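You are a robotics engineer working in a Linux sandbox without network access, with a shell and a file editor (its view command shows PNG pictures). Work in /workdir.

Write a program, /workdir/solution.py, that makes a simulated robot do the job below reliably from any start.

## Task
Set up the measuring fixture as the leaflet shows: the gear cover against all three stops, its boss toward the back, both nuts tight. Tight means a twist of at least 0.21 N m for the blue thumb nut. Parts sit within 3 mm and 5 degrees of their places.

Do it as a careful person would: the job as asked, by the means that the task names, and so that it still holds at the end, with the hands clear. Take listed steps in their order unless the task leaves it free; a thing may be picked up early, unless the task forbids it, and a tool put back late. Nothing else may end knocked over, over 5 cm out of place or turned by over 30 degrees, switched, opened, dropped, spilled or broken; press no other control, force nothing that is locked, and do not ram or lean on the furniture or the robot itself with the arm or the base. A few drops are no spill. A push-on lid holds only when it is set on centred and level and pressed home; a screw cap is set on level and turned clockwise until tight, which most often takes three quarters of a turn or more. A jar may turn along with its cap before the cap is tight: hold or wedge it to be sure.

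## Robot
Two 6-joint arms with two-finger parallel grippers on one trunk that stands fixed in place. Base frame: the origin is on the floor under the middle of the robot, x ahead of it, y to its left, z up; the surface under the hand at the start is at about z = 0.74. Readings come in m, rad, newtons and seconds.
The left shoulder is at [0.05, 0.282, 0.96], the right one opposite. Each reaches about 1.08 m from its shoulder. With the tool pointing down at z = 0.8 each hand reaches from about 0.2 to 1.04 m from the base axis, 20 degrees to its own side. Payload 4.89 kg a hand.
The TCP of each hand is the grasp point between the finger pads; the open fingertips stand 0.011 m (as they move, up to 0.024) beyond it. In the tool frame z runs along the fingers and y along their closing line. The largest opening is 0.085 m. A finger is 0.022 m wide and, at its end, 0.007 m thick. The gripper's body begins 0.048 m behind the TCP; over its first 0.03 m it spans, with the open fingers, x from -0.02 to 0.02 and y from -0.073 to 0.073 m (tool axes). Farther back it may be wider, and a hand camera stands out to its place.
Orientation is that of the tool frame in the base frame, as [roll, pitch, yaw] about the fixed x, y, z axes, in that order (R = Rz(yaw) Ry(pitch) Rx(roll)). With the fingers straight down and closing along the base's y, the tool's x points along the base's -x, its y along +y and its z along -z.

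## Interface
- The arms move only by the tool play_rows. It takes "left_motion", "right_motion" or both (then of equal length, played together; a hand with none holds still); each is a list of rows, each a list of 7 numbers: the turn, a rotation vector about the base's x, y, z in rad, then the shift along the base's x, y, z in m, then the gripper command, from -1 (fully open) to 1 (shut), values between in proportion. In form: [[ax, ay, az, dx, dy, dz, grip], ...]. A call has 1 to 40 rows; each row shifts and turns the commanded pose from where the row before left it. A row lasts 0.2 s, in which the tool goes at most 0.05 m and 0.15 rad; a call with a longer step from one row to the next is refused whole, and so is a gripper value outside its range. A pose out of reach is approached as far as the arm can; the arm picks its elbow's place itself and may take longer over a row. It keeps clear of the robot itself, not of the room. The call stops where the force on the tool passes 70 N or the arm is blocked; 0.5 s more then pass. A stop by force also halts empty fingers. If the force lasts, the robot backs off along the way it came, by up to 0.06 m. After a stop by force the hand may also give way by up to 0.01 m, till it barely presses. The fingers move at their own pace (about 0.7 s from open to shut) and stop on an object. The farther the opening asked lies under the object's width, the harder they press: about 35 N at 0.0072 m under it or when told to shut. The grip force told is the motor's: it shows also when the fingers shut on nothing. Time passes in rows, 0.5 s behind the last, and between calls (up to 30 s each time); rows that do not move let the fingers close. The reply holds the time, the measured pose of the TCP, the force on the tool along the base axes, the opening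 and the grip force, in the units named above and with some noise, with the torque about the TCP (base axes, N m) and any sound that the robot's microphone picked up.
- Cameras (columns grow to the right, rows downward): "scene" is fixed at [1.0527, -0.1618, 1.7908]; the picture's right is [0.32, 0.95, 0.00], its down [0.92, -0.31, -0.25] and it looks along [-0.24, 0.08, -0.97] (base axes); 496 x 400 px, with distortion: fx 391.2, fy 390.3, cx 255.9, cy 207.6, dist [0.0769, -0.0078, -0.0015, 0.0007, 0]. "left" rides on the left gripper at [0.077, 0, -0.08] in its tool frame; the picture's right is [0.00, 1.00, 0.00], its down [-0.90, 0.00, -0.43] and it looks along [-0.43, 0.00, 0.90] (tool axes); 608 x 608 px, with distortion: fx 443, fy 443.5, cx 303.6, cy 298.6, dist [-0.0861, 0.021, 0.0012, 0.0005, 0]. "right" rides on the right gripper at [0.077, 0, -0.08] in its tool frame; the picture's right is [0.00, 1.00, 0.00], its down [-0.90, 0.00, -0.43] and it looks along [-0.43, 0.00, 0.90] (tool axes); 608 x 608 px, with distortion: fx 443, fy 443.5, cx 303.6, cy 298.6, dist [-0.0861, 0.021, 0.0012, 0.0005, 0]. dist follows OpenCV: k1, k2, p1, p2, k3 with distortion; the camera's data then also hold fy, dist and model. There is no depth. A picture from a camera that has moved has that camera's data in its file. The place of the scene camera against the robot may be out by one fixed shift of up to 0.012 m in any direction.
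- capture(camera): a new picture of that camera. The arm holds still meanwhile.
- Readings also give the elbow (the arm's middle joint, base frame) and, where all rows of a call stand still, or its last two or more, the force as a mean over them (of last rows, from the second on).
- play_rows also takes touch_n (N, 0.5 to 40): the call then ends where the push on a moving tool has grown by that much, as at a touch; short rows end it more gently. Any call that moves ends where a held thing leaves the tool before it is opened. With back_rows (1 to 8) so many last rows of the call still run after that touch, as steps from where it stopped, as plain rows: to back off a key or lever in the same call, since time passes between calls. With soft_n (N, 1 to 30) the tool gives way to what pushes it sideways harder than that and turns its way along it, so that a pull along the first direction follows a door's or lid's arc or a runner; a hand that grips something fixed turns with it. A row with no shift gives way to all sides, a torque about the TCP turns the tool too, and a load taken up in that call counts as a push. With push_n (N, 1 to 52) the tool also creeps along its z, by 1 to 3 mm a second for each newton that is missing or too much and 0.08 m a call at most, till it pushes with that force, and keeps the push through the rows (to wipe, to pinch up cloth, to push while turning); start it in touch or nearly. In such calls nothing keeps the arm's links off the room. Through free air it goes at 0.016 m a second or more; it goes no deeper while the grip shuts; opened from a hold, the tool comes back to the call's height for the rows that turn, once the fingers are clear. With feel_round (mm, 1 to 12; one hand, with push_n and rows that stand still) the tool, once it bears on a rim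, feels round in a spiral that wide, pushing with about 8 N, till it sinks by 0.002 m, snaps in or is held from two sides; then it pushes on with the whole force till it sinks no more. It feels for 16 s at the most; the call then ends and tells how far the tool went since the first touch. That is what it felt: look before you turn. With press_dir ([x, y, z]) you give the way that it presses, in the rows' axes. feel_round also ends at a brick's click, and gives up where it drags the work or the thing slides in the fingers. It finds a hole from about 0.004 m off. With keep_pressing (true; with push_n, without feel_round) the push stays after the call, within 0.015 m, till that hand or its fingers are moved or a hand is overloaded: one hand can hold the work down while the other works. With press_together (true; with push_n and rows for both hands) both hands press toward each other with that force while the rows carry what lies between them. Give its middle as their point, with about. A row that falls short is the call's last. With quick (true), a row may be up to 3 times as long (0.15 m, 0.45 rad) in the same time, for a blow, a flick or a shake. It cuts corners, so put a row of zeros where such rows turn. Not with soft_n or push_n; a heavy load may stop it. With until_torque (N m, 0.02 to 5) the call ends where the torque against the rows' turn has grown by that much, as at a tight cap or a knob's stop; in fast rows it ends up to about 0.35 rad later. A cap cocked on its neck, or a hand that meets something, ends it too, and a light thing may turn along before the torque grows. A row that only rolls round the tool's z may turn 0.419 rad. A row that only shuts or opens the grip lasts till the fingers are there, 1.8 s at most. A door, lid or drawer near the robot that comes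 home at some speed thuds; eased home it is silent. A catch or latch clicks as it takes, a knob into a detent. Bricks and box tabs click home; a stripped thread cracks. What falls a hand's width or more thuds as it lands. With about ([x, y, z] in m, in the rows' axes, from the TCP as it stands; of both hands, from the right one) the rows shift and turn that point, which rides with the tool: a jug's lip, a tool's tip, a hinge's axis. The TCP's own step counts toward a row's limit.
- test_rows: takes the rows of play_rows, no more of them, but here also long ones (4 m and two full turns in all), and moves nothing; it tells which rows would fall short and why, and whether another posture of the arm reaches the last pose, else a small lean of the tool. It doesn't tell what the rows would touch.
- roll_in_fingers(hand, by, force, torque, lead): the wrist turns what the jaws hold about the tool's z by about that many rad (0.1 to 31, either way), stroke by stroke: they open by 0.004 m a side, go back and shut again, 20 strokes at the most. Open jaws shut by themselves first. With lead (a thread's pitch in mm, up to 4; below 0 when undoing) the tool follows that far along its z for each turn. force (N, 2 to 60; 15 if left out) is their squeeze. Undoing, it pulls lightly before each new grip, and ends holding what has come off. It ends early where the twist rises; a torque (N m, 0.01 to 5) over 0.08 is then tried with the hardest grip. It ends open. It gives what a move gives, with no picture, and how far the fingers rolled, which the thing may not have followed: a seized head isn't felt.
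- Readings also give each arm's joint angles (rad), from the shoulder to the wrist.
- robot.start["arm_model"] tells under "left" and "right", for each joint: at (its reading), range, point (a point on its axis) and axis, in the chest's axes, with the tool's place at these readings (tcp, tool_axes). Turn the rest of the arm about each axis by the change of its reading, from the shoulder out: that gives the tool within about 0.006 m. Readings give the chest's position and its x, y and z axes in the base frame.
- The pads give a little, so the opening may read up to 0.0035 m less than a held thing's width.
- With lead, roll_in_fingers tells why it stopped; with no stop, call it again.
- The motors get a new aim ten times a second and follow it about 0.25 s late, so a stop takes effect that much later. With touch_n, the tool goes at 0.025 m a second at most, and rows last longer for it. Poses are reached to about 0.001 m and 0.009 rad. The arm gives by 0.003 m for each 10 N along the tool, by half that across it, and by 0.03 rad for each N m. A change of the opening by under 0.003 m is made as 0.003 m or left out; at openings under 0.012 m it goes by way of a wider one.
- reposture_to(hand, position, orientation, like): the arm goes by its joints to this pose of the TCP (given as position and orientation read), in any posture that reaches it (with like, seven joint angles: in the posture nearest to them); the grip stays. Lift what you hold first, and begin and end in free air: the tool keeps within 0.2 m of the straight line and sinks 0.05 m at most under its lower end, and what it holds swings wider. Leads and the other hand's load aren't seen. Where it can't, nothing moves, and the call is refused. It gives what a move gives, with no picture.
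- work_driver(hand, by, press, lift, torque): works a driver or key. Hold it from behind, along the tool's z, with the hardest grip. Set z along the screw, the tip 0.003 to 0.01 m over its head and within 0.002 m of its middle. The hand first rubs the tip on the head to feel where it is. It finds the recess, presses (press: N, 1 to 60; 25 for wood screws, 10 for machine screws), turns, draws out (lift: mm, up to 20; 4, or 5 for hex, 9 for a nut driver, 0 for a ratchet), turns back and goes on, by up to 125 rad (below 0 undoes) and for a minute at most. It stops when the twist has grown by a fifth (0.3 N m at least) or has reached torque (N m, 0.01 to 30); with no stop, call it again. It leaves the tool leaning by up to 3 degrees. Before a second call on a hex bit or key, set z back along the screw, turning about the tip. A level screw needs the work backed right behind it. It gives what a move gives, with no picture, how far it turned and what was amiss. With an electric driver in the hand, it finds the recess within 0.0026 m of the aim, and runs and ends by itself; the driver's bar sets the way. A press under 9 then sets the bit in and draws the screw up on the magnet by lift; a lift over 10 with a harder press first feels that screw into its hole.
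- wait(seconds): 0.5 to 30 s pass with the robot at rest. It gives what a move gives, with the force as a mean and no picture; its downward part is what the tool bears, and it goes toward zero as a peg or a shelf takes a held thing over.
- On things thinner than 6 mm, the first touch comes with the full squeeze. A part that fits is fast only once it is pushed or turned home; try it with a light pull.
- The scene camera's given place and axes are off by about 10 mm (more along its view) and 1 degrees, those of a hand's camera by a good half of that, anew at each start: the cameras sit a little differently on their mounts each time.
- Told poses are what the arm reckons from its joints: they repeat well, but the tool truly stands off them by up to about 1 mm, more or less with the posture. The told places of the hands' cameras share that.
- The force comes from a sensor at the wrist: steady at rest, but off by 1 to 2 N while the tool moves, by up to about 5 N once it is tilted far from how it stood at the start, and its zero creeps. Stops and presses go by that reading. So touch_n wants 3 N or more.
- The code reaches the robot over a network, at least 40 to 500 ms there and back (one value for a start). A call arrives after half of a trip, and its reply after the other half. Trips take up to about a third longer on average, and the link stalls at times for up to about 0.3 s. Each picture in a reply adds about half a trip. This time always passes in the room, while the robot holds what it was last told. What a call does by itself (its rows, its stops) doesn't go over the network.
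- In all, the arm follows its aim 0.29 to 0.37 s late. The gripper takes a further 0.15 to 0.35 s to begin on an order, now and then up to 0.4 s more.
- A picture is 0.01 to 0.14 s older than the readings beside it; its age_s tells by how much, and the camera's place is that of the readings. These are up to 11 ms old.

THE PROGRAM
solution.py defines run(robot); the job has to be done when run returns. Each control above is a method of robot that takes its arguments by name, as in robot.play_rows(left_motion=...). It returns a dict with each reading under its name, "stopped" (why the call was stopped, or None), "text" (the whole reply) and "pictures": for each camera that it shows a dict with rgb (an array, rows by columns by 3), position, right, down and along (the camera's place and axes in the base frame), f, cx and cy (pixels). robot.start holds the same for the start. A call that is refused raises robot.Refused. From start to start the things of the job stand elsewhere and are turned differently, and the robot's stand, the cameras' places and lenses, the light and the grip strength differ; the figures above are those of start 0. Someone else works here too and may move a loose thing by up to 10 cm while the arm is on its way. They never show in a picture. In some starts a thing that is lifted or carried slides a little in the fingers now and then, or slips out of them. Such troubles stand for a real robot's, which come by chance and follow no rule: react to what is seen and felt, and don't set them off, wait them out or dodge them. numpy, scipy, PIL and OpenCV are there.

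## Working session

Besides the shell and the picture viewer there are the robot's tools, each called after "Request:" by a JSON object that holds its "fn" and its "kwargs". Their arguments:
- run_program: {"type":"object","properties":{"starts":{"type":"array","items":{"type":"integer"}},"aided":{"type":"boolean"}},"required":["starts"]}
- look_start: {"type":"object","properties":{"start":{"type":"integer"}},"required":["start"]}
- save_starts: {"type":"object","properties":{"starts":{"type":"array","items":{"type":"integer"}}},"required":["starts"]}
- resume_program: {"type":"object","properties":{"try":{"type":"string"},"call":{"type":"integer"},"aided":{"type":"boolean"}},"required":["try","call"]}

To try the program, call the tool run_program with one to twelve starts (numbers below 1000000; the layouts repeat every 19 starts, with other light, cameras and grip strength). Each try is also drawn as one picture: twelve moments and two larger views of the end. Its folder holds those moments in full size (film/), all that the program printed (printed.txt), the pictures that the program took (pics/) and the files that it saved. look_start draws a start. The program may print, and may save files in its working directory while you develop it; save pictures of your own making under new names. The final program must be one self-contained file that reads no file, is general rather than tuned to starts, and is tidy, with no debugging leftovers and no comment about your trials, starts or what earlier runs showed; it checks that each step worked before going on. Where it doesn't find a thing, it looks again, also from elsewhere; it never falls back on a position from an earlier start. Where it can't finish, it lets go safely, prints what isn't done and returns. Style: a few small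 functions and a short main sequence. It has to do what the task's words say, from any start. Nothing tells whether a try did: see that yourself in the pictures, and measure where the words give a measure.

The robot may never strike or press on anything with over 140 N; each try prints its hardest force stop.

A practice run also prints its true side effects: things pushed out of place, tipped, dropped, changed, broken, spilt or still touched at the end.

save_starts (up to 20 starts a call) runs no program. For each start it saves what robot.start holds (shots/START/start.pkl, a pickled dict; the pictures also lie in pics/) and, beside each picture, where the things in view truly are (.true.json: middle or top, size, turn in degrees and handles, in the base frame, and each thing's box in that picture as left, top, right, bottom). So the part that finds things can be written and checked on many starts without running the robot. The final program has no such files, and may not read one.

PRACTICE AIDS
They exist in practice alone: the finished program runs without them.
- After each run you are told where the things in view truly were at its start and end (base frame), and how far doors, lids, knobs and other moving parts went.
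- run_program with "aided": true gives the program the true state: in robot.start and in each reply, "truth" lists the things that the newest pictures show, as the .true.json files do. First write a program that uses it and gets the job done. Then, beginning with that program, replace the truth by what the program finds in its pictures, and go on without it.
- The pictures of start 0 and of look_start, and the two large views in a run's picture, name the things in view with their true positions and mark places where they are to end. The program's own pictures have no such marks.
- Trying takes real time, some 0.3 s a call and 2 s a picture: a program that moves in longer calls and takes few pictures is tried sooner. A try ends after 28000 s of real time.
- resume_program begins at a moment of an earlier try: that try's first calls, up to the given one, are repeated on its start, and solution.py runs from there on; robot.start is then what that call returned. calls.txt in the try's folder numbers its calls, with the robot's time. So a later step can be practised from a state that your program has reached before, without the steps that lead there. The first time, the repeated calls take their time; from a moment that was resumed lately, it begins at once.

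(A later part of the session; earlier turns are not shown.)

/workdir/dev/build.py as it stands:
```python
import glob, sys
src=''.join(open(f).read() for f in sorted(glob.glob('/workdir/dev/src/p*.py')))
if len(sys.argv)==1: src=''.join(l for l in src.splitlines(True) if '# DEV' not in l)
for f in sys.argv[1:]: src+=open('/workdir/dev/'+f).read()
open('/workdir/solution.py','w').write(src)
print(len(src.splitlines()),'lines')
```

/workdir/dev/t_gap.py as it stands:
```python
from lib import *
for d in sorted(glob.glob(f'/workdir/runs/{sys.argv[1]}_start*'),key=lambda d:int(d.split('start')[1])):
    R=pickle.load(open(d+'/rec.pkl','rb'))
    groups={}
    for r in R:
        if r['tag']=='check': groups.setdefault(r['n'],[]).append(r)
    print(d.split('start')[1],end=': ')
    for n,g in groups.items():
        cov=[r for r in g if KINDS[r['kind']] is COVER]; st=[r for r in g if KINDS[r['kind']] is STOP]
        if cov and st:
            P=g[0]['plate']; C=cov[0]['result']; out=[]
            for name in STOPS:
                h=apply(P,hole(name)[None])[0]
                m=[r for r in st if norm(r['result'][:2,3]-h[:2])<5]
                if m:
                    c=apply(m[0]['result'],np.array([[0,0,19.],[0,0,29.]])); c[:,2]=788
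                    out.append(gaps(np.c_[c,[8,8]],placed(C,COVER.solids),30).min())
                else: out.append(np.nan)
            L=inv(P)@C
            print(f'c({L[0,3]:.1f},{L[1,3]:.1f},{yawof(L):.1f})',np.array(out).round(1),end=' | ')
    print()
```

Request:
{"fn": "run_program", "kwargs": {"starts": [62,72,73,75,76,78,79,80,81,82], "aided": false}}

```text
start 62: the program ran to its end; ended at 706 s after 321 calls; force stops 0; side effects: none; picture: runs/022_start62/film.png
truly, at the start (base frame, m): short rest peg middle [0.712, -0.365, 0.763], turned -149.0 degrees; short rest peg middle [0.593, -0.219, 0.748], turned -90.0 degrees; short rest peg middle [0.805, -0.33, 0.763], turned 115.0 degrees; tall stop peg middle [0.766, -0.431, 0.748], turned -1.0 degrees; tall stop peg middle [0.639, -0.338, 0.769], turned -25.0 degrees; tall stop peg middle [0.739, -0.188, 0.756], turned -71.0 degrees; gear cover middle [0.744, 0.262, 0.762], turned -180.0 degrees; strap clamp middle [0.89, -0.373, 0.756], turned 54.0 degrees; strap clamp middle [0.927, -0.197, 0.753], turned 11.0 degrees; blue thumb nut middle [0.855, 0.15, 0.756], turned 90.0 degrees; blue thumb nut middle [0.855, 0.23, 0.756], turned 90.0 degrees; fixture leaflet middle [0.515, 0.03, 0.873], turned 90.0 degrees; grid plate middle [0.785, -0.04, 0.786], turned 90.0 degrees; fixture kit board middle [0.785, -0.04, 0.759], turned 90.0 degrees
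truly, at the end (base frame, m): short rest peg middle [0.8, -0.01, 0.767], turned -168.0 degrees; short rest peg middle [0.8, -0.07, 0.767], turned -155.0 degrees; tall stop peg middle [0.739, -0.07, 0.773], turned 81.0 degrees; tall stop peg middle [0.77, -0.101, 0.773], turned -28.0 degrees; tall stop peg middle [0.74, -0.01, 0.773], turned 35.0 degrees; gear cover middle [0.779, -0.045, 0.796], turned 89.0 degrees; strap clamp middle [0.8, -0.101, 0.784], turned 90.0 degrees; strap clamp middle [0.8, 0.022, 0.784], turned -90.0 degrees; blue thumb nut middle [0.8, -0.1, 0.812], turned 47.0 degrees; blue thumb nut middle [0.8, 0.02, 0.812], turned 53.0 degrees
Setback: stopped in row 4 (left hand): the held thing left the tool; the commanded pose is now the measured one.
The nut at B6 is tightened with 0.39 N m.
The nut at B2 is tightened with 0.39 N m.
The fixture is set up.

start 72: the program ran to its end; ended at 744 s after 303 calls; force stops 0; side effects: none; picture: runs/022_start72/film.png
truly, at the start (base frame, m): short rest peg middle [0.731, -0.288, 0.763], turned -143.0 degrees; short rest peg middle [0.664, -0.005, 0.763], turned -11.0 degrees; short rest peg middle [0.765, -0.225, 0.765], turned 90.0 degrees; tall stop peg middle [0.824, -0.295, 0.769], turned -89.0 degrees; tall stop peg middle [0.799, -0.225, 0.769], turned 108.0 degrees; tall stop peg middle [0.732, -0.161, 0.769], turned -147.0 degrees; gear cover middle [0.7, 0.3, 0.762], turned -76.0 degrees; strap clamp middle [0.96, -0.146, 0.751], turned 111.0 degrees; strap clamp middle [0.905, -0.273, 0.756], turned -92.0 degrees; blue thumb nut middle [0.855, 0.2, 0.756], turned 90.0 degrees; blue thumb nut middle [0.781, 0.283, 0.756], turned -50.0 degrees; fixture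 leaflet middle [0.515, 0.08, 0.873], turned 90.0 degrees; grid plate middle [0.785, 0.01, 0.786], turned 90.0 degrees; fixture kit board middle [0.785, 0.01, 0.759], turned 90.0 degrees
truly, at the end (base frame, m): tall stop peg middle [0.739, -0.02, 0.773], turned -82.0 degrees; tall stop peg middle [0.74, 0.04, 0.773], turned 112.0 degrees; tall stop peg middle [0.77, -0.051, 0.773], turned -154.0 degrees; gear cover middle [0.779, 0.005, 0.796], turned 89.0 degrees; strap clamp middle [0.8, 0.071, 0.784], turned -90.0 degrees; strap clamp middle [0.8, -0.051, 0.784], turned 90.0 degrees; blue thumb nut middle [0.8, -0.05, 0.812], turned 68.0 degrees; blue thumb nut middle [0.8, 0.07, 0.812], turned -80.0 degrees
The nut at B6 is tightened with 0.33 N m.
The nut at B2 is tightened with 0.33 N m.
The fixture is set up.

start 73: the program ran to its end; ended at 647 s after 294 calls; force stops 0; side effects: none; picture: runs/022_start73/film.png
truly, at the start (base frame, m): short rest peg middle [0.814, -0.192, 0.763], turned 92.0 degrees; short rest peg middle [0.67, 0.129, 0.763], turned -72.0 degrees; short rest peg middle [0.805, -0.303, 0.763], turned 11.0 degrees; tall stop peg middle [0.796, -0.356, 0.761], turned 107.0 degrees; tall stop peg middle [0.729, -0.276, 0.769], turned 9.0 degrees; tall stop peg middle [0.651, -0.158, 0.756], turned 89.0 degrees; gear cover middle [0.719, 0.28, 0.762], turned 157.0 degrees; strap clamp middle [0.91, -0.257, 0.766], turned 173.0 degrees; strap clamp middle [0.93, -0.179, 0.756], turned 116.0 degrees; blue thumb nut middle [0.855, 0.2, 0.756], turned 90.0 degrees; blue thumb nut middle [0.779, 0.36, 0.756], turned 163.0 degrees; fixture leaflet middle [0.515, 0.08, 0.873], turned 90.0 degrees;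 grid plate middle [0.785, 0.01, 0.786], turned 90.0 degrees; fixture kit board middle [0.785, 0.01, 0.759], turned 90.0 degrees
truly, at the end (base frame, m): tall stop peg middle [0.77, -0.051, 0.773], turned 117.0 degrees; tall stop peg middle [0.739, -0.02, 0.773], turned 10.0 degrees; tall stop peg middle [0.74, 0.04, 0.773], turned -24.0 degrees; gear cover middle [0.779, 0.005, 0.796], turned 89.0 degrees; strap clamp middle [0.8, 0.072, 0.784], turned -90.0 degrees; strap clamp middle [0.8, -0.052, 0.784], turned 89.0 degrees; blue thumb nut middle [0.8, -0.05, 0.812], turned 56.0 degrees; blue thumb nut middle [0.8, 0.07, 0.812], turned 121.0 degrees
The nut at B6 is tightened with 0.33 N m.
The nut at B2 is tightened with 0.36 N m.
The fixture is set up.

start 75: the program ran to its end; ended at 599 s after 302 calls; force stops 0; side effects: none; picture: runs/022_start75/film.png
truly, at the start (base frame, m): short rest peg middle [0.819, -0.311, 0.763], turned -17.0 degrees; short rest peg middle [0.665, -0.204, 0.763], turned -40.0 degrees; short rest peg middle [0.824, -0.237, 0.763], turned -11.0 degrees; tall stop peg middle [0.646, -0.263, 0.769], turned 134.0 degrees; tall stop peg middle [0.728, -0.361, 0.761], turned 69.0 degrees; tall stop peg middle [0.674, -0.08, 0.769], turned 153.0 degrees; gear cover middle [0.745, 0.309, 0.762], turned 72.0 degrees; strap clamp middle [0.936, -0.235, 0.756], turned 96.0 degrees; strap clamp middle [0.893, -0.391, 0.748], turned -62.0 degrees; blue thumb nut middle [0.855, 0.2, 0.756], turned 90.0 degrees; blue thumb nut middle [0.855, 0.28, 0.756], turned 90.0 degrees; fixture leaflet middle [0.513, 0.097, 0.873], turned 90.0 degrees; fixture kit board middle [0.785, 0.01, 0.759], turned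 90.0 degrees
truly, at the end (base frame, m): tall stop peg middle [0.74, -0.02, 0.773], turned 135.0 degrees; tall stop peg middle [0.74, 0.04, 0.773], turned 68.0 degrees; tall stop peg middle [0.77, -0.05, 0.773], turned 134.0 degrees; gear cover middle [0.78, 0.005, 0.796], turned 89.0 degrees; strap clamp middle [0.8, 0.072, 0.784], turned -90.0 degrees; strap clamp middle [0.801, -0.051, 0.784], turned 90.0 degrees; blue thumb nut middle [0.8, -0.05, 0.812], turned 47.0 degrees; blue thumb nut middle [0.8, 0.07, 0.812], turned 46.0 degrees
The nut at B6 is tightened with 0.30 N m.
The nut at B2 is tightened with 0.34 N m.
The fixture is set up.

start 76: the program ran to its end; ended at 564 s after 284 calls; force stops 0; side effects: none; picture: runs/022_start76/film.png
truly, at the start (base frame, m): short rest peg middle [0.761, -0.361, 0.755], turned 142.0 degrees; short rest peg middle [0.608, -0.198, 0.755], turned 68.0 degrees; short rest peg middle [0.65, -0.281, 0.763], turned -46.0 degrees; tall stop peg middle [0.739, -0.285, 0.769], turned -171.0 degrees; tall stop peg middle [0.698, -0.331, 0.769], turned -122.0 degrees; tall stop peg middle [0.655, -0.048, 0.769], turned -164.0 degrees; gear cover middle [0.71, 0.295, 0.762], turned -40.0 degrees; strap clamp middle [0.945, -0.362, 0.752], turned 100.0 degrees; strap clamp middle [0.907, -0.205, 0.756], turned -100.0 degrees; blue thumb nut middle [0.832, 0.206, 0.756], turned -167.0 degrees; blue thumb nut middle [0.855, 0.28, 0.756], turned 90.0 degrees; fixture leaflet middle [0.515, 0.08, 0.873], turned 90.0 degrees; grid plate middle [0.785, 0.01, 0.786], turned 90.0 degrees; fixture kit board middle [0.785, 0.01, 0.759], turned 90.0 degrees
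truly, at the end (base frame, m): tall stop peg middle [0.77, -0.05, 0.773], turned -171.0 degrees; tall stop peg middle [0.74, -0.019, 0.773], turned -123.0 degrees; tall stop peg middle [0.74, 0.041, 0.773], turned -160.0 degrees; gear cover middle [0.78, 0.005, 0.796], turned 90.0 degrees; strap clamp middle [0.8, 0.072, 0.784], turned -90.0 degrees; strap clamp middle [0.801, -0.051, 0.784], turned 90.0 degrees; blue thumb nut middle [0.8, -0.049, 0.812], turned 155.0 degrees; blue thumb nut middle [0.8, 0.071, 0.812], turned 60.0 degrees
The nut at B6 is tightened with 0.35 N m.
The nut at B2 is tightened with 0.37 N m.
The fixture is set up.

start 78: the program ran to its end; ended at 691 s after 312 calls; force stops 0; side effects: none; picture: runs/022_start78/film.png
truly, at the start (base frame, m): short rest peg middle [0.833, -0.463, 0.755], turned -166.0 degrees; short rest peg middle [0.709, -0.063, 0.763], turned -16.0 degrees; short rest peg middle [0.874, -0.422, 0.763], turned 66.0 degrees; tall stop peg middle [0.643, -0.411, 0.748], turned -92.0 degrees; tall stop peg middle [0.701, -0.36, 0.756], turned 90.0 degrees; tall stop peg middle [0.73, -0.23, 0.769], turned -158.0 degrees; gear cover middle [0.81, 0.171, 0.762], turned -98.0 degrees; strap clamp middle [0.874, -0.364, 0.756], turned 162.0 degrees; strap clamp middle [0.991, -0.269, 0.753], turned -40.0 degrees; blue thumb nut middle [0.905, 0.1, 0.756], turned 90.0 degrees; blue thumb nut middle [0.905, 0.18, 0.756], turned 90.0 degrees; fixture leaflet middle [0.562, 0.027, 0.873], turned 90.0 degrees
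truly, at the end (base frame, m): tall stop peg middle [0.79, -0.12, 0.773], turned -66.0 degrees; tall stop peg middle [0.79, -0.06, 0.773], turned -1.0 degrees; tall stop peg middle [0.82, -0.15, 0.773], turned -153.0 degrees; gear cover middle [0.83, -0.095, 0.796], turned 90.0 degrees; strap clamp middle [0.85, -0.151, 0.784], turned 90.0 degrees; strap clamp middle [0.85, -0.027, 0.784], turned -90.0 degrees; blue thumb nut middle [0.85, -0.03, 0.812], turned 43.0 degrees; blue thumb nut middle [0.85, -0.15, 0.812], turned 42.0 degrees
Setback: the stop peg does not go into its place.
The nut at B6 is tightened with 0.44 N m.
The nut at B2 is tightened with 0.38 N m.
The fixture is set up.

start 79: the program ran to its end; ended at 682 s after 308 calls; force stops 0; side effects: none; picture: runs/022_start79/film.png
truly, at the start (base frame, m): short rest peg middle [0.666, -0.277, 0.756], turned 140.0 degrees; short rest peg middle [0.74, 0.202, 0.763], turned -29.0 degrees; short rest peg middle [0.661, -0.181, 0.763], turned 102.0 degrees; tall stop peg middle [0.749, -0.298, 0.769], turned -26.0 degrees; tall stop peg middle [0.68, -0.314, 0.761], turned 166.0 degrees; tall stop peg middle [0.69, 0.064, 0.769], turned 69.0 degrees; gear cover middle [0.686, 0.376, 0.762], turned -135.0 degrees; strap clamp middle [0.845, -0.1, 0.768], turned 15.0 degrees; strap clamp middle [0.974, -0.153, 0.751], turned -92.0 degrees; blue thumb nut middle [0.855, 0.25, 0.756], turned 90.0 degrees; blue thumb nut middle [0.855, 0.33, 0.756], turned 90.0 degrees; fixture leaflet middle [0.515, 0.13, 0.873], turned 90.0 degrees; grid plate middle [0.785, 0.06, 0.786], turned 90.0 degrees; fixture kit board middle [0.785, 0.06, 0.759], turned 90.0 degrees
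truly, at the end (base frame, m): tall stop peg middle [0.77, -0.001, 0.773], turned -28.0 degrees; tall stop peg middle [0.74, 0.09, 0.773], turned 170.0 degrees; tall stop peg middle [0.74, 0.03, 0.773], turned 63.0 degrees; gear cover middle [0.779, 0.055, 0.796], turned 89.0 degrees; strap clamp middle [0.8, -0.002, 0.784], turned 90.0 degrees; strap clamp middle [0.8, 0.121, 0.784], turned -90.0 degrees; blue thumb nut middle [0.8, 0.0, 0.812], turned 54.0 degrees; blue thumb nut middle [0.8, 0.12, 0.812], turned 61.0 degrees
The nut at B6 is tightened with 0.35 N m.
The nut at B2 is tightened with 0.31 N m.
The fixture is set up.

start 80: the program ran to its end; ended at 632 s after 285 calls; force stops 0; side effects: none; picture: runs/022_start80/film.png
truly, at the start (base frame, m): short rest peg middle [0.631, -0.297, 0.763], turned 10.0 degrees; short rest peg middle [0.682, 0.055, 0.763], turned 164.0 degrees; short rest peg middle [0.705, -0.322, 0.763], turned -105.0 degrees; tall stop peg middle [0.611, -0.331, 0.761], turned -135.0 degrees; tall stop peg middle [0.734, -0.248, 0.769], turned 56.0 degrees; tall stop peg middle [0.658, 0.005, 0.769], turned 11.0 degrees; gear cover middle [0.744, 0.284, 0.762], turned -47.0 degrees; strap clamp middle [0.852, -0.197, 0.768], turned -41.0 degrees; strap clamp middle [0.954, -0.317, 0.753], turned -7.0 degrees; blue thumb nut middle [0.855, 0.2, 0.756], turned 90.0 degrees; blue thumb nut middle [0.855, 0.28, 0.756], turned 90.0 degrees; fixture leaflet middle [0.515, 0.08, 0.873], turned 90.0 degrees; grid plate middle [0.785, 0.01, 0.786], turned 90.0 degrees; fixture kit board middle [0.785, 0.01, 0.759], turned 90.0 degrees
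truly, at the end (base frame, m): tall stop peg middle [0.77, -0.051, 0.773], turned -136.0 degrees; tall stop peg middle [0.739, -0.02, 0.773], turned 45.0 degrees; tall stop peg middle [0.74, 0.04, 0.773], turned 9.0 degrees; gear cover middle [0.779, 0.005, 0.796], turned 89.0 degrees; strap clamp middle [0.8, -0.051, 0.784], turned 90.0 degrees; strap clamp middle [0.799, 0.071, 0.784], turned -90.0 degrees; blue thumb nut middle [0.8, -0.05, 0.812], turned 54.0 degrees; blue thumb nut middle [0.8, 0.07, 0.812], turned 59.0 degrees
The nut at B6 is tightened with 0.39 N m.
The nut at B2 is tightened with 0.40 N m.
The fixture is set up.

start 81: the program ran to its end; ended at 703 s after 309 calls; force stops 0; side effects: none; picture: runs/022_start81/film.png
truly, at the start (base frame, m): short rest peg middle [0.712, -0.365, 0.763], turned -149.0 degrees; short rest peg middle [0.593, -0.219, 0.748], turned -90.0 degrees; short rest peg middle [0.805, -0.33, 0.763], turned 115.0 degrees; tall stop peg middle [0.766, -0.431, 0.748], turned -1.0 degrees; tall stop peg middle [0.639, -0.338, 0.769], turned -25.0 degrees; tall stop peg middle [0.739, -0.188, 0.756], turned -71.0 degrees; gear cover middle [0.744, 0.262, 0.762], turned -180.0 degrees; strap clamp middle [0.89, -0.373, 0.756], turned 54.0 degrees; strap clamp middle [0.927, -0.197, 0.753], turned 11.0 degrees; blue thumb nut middle [0.855, 0.15, 0.756], turned 90.0 degrees; blue thumb nut middle [0.855, 0.23, 0.756], turned 90.0 degrees; fixture leaflet middle [0.515, 0.03, 0.873], turned 90.0 degrees; grid plate middle [0.785, -0.04, 0.786], turned 90.0 degrees; fixture kit board middle [0.785, -0.04, 0.759], turned 90.0 degrees
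truly, at the end (base frame, m): short rest peg middle [0.8, -0.01, 0.767], turned -170.0 degrees; short rest peg middle [0.8, -0.07, 0.767], turned -158.0 degrees; tall stop peg middle [0.739, -0.07, 0.773], turned 81.0 degrees; tall stop peg middle [0.77, -0.1, 0.773], turned -10.0 degrees; tall stop peg middle [0.74, -0.01, 0.773], turned 33.0 degrees; gear cover middle [0.779, -0.045, 0.796], turned 89.0 degrees; strap clamp middle [0.8, -0.102, 0.784], turned 91.0 degrees; strap clamp middle [0.8, 0.022, 0.784], turned -89.0 degrees; blue thumb nut middle [0.8, -0.1, 0.812], turned 51.0 degrees; blue thumb nut middle [0.8, 0.02, 0.812], turned 44.0 degrees
The nut at B6 is tightened with 0.35 N m.
The nut at B2 is tightened with 0.37 N m.
The fixture is set up.

start 82: the program ran to its end; ended at 611 s after 313 calls; force stops 0; side effects: none; picture: runs/022_start82/film.png
truly, at the start (base frame, m): short rest peg middle [0.629, -0.268, 0.763], turned -159.0 degrees; short rest peg middle [0.668, -0.071, 0.763], turned 51.0 degrees; short rest peg middle [0.825, -0.299, 0.763], turned 87.0 degrees; tall stop peg middle [0.659, -0.307, 0.769], turned 126.0 degrees; tall stop peg middle [0.612, -0.317, 0.761], turned 111.0 degrees; tall stop peg middle [0.777, -0.125, 0.769], turned -45.0 degrees; gear cover middle [0.758, 0.246, 0.762], turned -101.0 degrees; strap clamp middle [0.902, -0.143, 0.768], turned -159.0 degrees; strap clamp middle [0.95, -0.332, 0.753], turned 8.0 degrees; blue thumb nut middle [0.855, 0.2, 0.756], turned 90.0 degrees; blue thumb nut middle [0.78, 0.363, 0.756], turned -38.0 degrees; fixture leaflet middle [0.515, 0.08, 0.873], turned 90.0 degrees; grid plate middle [0.785, 0.01, 0.786], turned 90.0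 degrees; fixture kit board middle [0.785, 0.01, 0.759], turned 90.0 degrees
truly, at the end (base frame, m): tall stop peg middle [0.74, 0.04, 0.773], turned 120.0 degrees; tall stop peg middle [0.77, -0.051, 0.773], turned 117.0 degrees; tall stop peg middle [0.74, -0.02, 0.773], turned -41.0 degrees; gear cover middle [0.78, 0.005, 0.796], turned 90.0 degrees; strap clamp middle [0.8, 0.071, 0.784], turned -90.0 degrees; strap clamp middle [0.799, -0.052, 0.784], turned 90.0 degrees; blue thumb nut middle [0.8, -0.05, 0.812], turned 49.0 degrees; blue thumb nut middle [0.8, 0.07, 0.812], turned -78.0 degrees
The nut at B6 is tightened with 0.33 N m.
The nut at B2 is tightened with 0.30 N m.
The fixture is set up.
```

```bash
cd /workdir; python3 dev/t_sum.py 022 | cut -c1-150 | uniq -c | head -30; python3 dev/t_gap.py 022; n=$(grep -n MISHAP runs/022_start78/trace.txt | head -1 | cut -d: -f1); sed -n "$((n-42)),$((n+1))p" runs/022_start78/trace.txt | grep -v capture | cut -c1-170
```

```text
      1 62 gaps [-1.28 -0.71 -0.15] push 3 felt 2 tw ['0.39/5/g41', '0.39/5/g41'] tilt 
      1       MISHAP slip
      1 72 gaps [-1.09 -1.04 -0.28] push 3 felt 1 tw ['0.33/13/g30', '0.33/12/g30'] tilt 
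      1 73 gaps [-0.91 -0.88 -0.31] push 3 felt 1 tw ['0.33/13/g30', '0.36/12/g30'] tilt 
      1 75 gaps [-1.23 -0.66  0.05] push 3 felt 1 tw ['0.30/21/g25', '0.34/19/g25'] tilt 
      1 76 gaps [-1.1  -0.6  -0.19] push 3 felt 1 tw ['0.35/13/g30', '0.37/15/g29'] tilt 
      1 78 gaps [-1.08 -0.18 -0.21] push 3 felt 3 tw ['0.44/7/g36', '0.38/6/g36'] tilt 
      1       MISHAP the stop peg does not go into its place
      1 79 gaps [-1.36 -0.81 -0.3 ] push 3 felt 1 tw ['0.35/8/g28', '0.31/18/g28'] tilt 
      1 80 gaps [-1.31 -0.85 -0.29] push 3 felt 4 tw ['0.39/8/g43', '0.40/3/g42'] tilt 
      1 81 gaps [-1.19 -0.83 -0.23] push 3 felt 2 tw ['0.35/8/g34', '0.37/9/g35'] tilt 
      1 82 gaps [-1.15 -0.43 -0.07] push 3 felt 3 tw ['0.33/17/g29', '0.30/21/g30'] tilt 
62: c(-5.9,-5.9,89.8) [-0.  -0.   0.1] | c(-5.7,-5.6,89.5) [-0.2  0.1  0.2] | c(-5.6,-5.3,89.5) [-0.1 -0.1 -0. ] | 
72: c(-6.2,-5.9,89.7) [ 0.  -0.1  0.1] | c(-6.0,-5.5,89.3) [-0.1 -0.   0.1] | c(-5.8,-5.2,89.3) [ 0.  -0.2 -0.1] | 
73: c(-6.0,-5.9,90.0) [ 0.1 -0.1  0. ] | c(-5.8,-5.5,89.6) [-0.1 -0.  -0. ] | c(-5.7,-5.0,89.4) [ 0.1 -0.2 -0.1] | 
75: c(-5.9,-6.0,89.7) [ 0.  -0.   0.1] | c(-5.7,-5.7,89.3) [-0.2  0.   0.1] | c(-5.4,-5.3,89.3) [-0.1 -0.1  0.2] | 
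76: c(-5.8,-5.9,90.0) [ 0.  -0.1  0. ] | c(-5.7,-5.5,89.7) [-0.1  0.   0. ] | c(-5.5,-5.1,89.6) [-0.  -0.2 -0.1] | 
78: c(-5.2,-5.8,91.0) [-0.2  0.4 -0.1] | c(-5.0,-5.4,90.7) [-0.5  0.5  0.1] | c(-5.3,-5.0,90.0) [-0.3 -0.1 -0.2] | 
79: c(-6.0,-5.8,89.8) [-0.1 -0.2 -0.2] | c(-5.8,-5.6,89.5) [-0.  -0.1 -0.1] | c(-5.7,-5.4,89.5) [-0.1 -0.2 -0.1] | 
80: c(-6.1,-5.9,89.8) [ 0.1 -0.1 -0. ] | c(-5.8,-5.5,89.4) [-0.3  0.  -0. ] | c(-5.6,-5.4,89.5) [-0.1 -0.2 -0. ] | 
81: c(-6.0,-6.0,89.7) [0.1 0.  0.2] | c(-5.8,-5.6,89.4) [-0.2  0.   0.1] | c(-5.7,-5.3,89.4) [-0.1 -0.2 -0.1] | 
82: c(-5.6,-5.8,89.9) [ 0.  -0.1 -0. ] | c(-5.5,-5.5,89.7) [-0.1 -0.1  0. ] | c(-5.4,-5.2,89.7) [ 0.  -0.2  0.1] | 
check stop peg 0.98 1 [ 0.25 -0.13 -0.03] [-0.19 -0.11  0.04]
PLAN stop peg right 8.5 16 30 [ 0.71 -0.   -0.71] [-44.99  30.02   0.  ]
#89 t=167.5 r 1  p [ 784.8 -100.7  848.8] F [-0.7, -0.7, 0.1] [0.11, -0.1, 0.09] w 29.7  
#90 t=174.1 r 29  p [ 673.4 -361.3  822.2] F [-1.7, -0.2, 2.3] [0.01, 0.04, 0.05] w 29.7  
check stop peg 0.97 1 [-3.02 -0.   -0.5 ] [0.   0.15 0.14]
#92 t=177.2 r 11 {'touch_n': 6} p [ 670.  -360.9  777.1] F [-1.6, 0.1, 2.4] [-0.03, 0.05, 0.03] w 29.7  
#93 t=178.6 r 1  p [ 670.  -360.9  777. ] F [-1.6, 0.1, 2.3] [-0.02, 0.03, 0.02] w 15.5  
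#94 t=184.2 r 24  p [795.6 -80.1 832.4] F [0.8, 0.4, -0.7] [0.02, 0.09, 0.13] w 15.5  
held stop peg [-1.44 -0.24  3.67] [ 0.01 11.61 -0.04]
#96 t=185.9 r 3  p [795.2 -78.1 838.6] F [0.7, 0.5, -1.5] [0.04, 0.11, 0.09] w 15.5  
held stop peg [-0.06 -0.01  0.05] [ 0.   -0.07  0.  ]
#98 t=188.4 r 10 {'touch_n': 6} p [794.1 -77.9 819.6] F [0.7, 0.7, 0.1] [0.04, 0.07, 0.09] w 15.5 stopped in row 9 (right hand): the force on the tool changed by as much 
lowered 11.2
#99 t=200.9 r 3 {'push_n': 8, 'feel_round': 4, 'press_dir': [0, 0, -1]} p [789.3 -78.7 805. ] F [-0.4, 0.1, -0.1] [-0.01, 0.15, 0.07] w 15.5 stopped in row 3 (right hand)
felt [-5.49 -0.74 -3.39]
held stop peg [-3.63 -0.15  2.35] [ -0.04 -11.73  -0.34]
after feeling -3.2 [-3.07 -9.04 -8.62] [-0.06  0.2   0.98]
#101 t=202.6 r 3  p [789.8 -78.4 838.7] F [0.7, 0.3, -1.3] [0.06, 0.1, 0.07] w 15.5  
#102 t=203.7 r 2  p [795.1 -77.6 838.9] F [0.1, 0.8, -1.0] [-0.03, 0.02, 0.04] w 15.5  
held stop peg [ 2.59  0.23 -5.29] [ -0.13 -20.2   -0.91]
#104 t=206.0 r 6  p [789.6 -79.9 829.3] F [0.3, 1.1, -0.7] [-0.02, 0.02, 0.1] w 15.5  
held stop peg [ 0.2  -0.05 -0.01] [-0.   -0.17  0.  ]
#106 t=208.8 r 10 {'touch_n': 6} p [790.  -79.1 807.8] F [0.6, 0.8, 0.2] [0.03, 0.01, 0.09] w 15.5 stopped in row 10 (right hand): the force on the tool changed by as muc
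lowered 8.4
#107 t=226.2 r 3 {'push_n': 8, 'feel_round': 4, 'press_dir': [0, 0, -1]} p [789.7 -78.9 807.6] F [0.8, -0.4, 7.2] [0.02, 0.03, 0.12] w 15.5  {'the right tool went since t
felt [-0.    1.15  8.22]
#108 t=227.4 r 3 {'touch_n': 8} p [789.2 -78.3 805.9] F [0.5, 1.0, -0.9] [0.01, 0.04, 0.13] w 15.5 stopped in row 3 (right hand): the force on the tool changed by as much
held stop peg [ 0.18 -0.22  0.01] [-0.   -0.04 -0.01]
after feeling 6.9 [-0.55  2.04  7.08] [-0.01 -0.    1.  ]
#110 t=228.9 r 2  p [789.4 -78.4 829.4] F [0.6, 1.0, -1.4] [0.08, 0.04, 0.11] w 15.5  
#111 t=234.7 r 25  p [ 668.8 -360.4  822.1] F [-1.7, 0.0, 2.1] [-0.01, 0.04, 0.03] w 15.5  
#112 t=237.8 r 12 {'touch_n': 5} p [ 669.2 -360.6  775.7] F [-1.6, 0.0, 3.2] [-0.02, 0.05, 0.03] w 15.5  
#113 t=239.0 r 1  p [ 669.2 -360.6  775.6] F [-1.4, 0.1, 2.4] [-0.02, 0.07, 0.02] w 24.4  
#114 t=240.5 r 4  p [ 669.  -360.5  820. ] F [-1.5, 0.0, 1.8] [0.0, -0.01, 0.03] w 24.4  
MISHAP the stop peg does not go into its place
#115 t=243.9 r 13  p [ 702.7 -290.8  948.7] F [0.7, -0.6, -1.8] [0.02, 0.16, -0.09] w 24.4  
```

```bash
cd /workdir && python3 dev/build.py && python3 dev/lint.py; rm -rf dev/src_v6; cp -r dev/src dev/src_v6; cp solution.py dev/final_v6.py; md5sum solution.py; grep -n -i -E 'trial|start [0-9]|earlier|layout|truth|pickle|open\(' solution.py; tail -16 solution.py
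```

```text
1598 lines
unused arg blueness r
size refine 25
size find_parts 29
163 functions
0179990f2981fe613a0375372a116b5a  solution.py
    slack = [part.place for part in world.parts if part.kind is NUT and part.place and not part.tight]
    return ", ".join(f"{place.kind.name} at {place.name}" for place in empty_places(world) + slack)


def run(robot):
    world = World(robot)
    try:
        persist(find_workplace, world, 3)
        persist(survey, world, 2)
        persist(assemble, world, 5)
        print("The fixture is set up.")
    except Mishap as mishap:
        print(f"Not finished: {mishap}. Not done: {undone(world) or 'the last check'}.")
    with suppress(Mishap):
        if world.plate is not None:
            world.park(world.hands)
```

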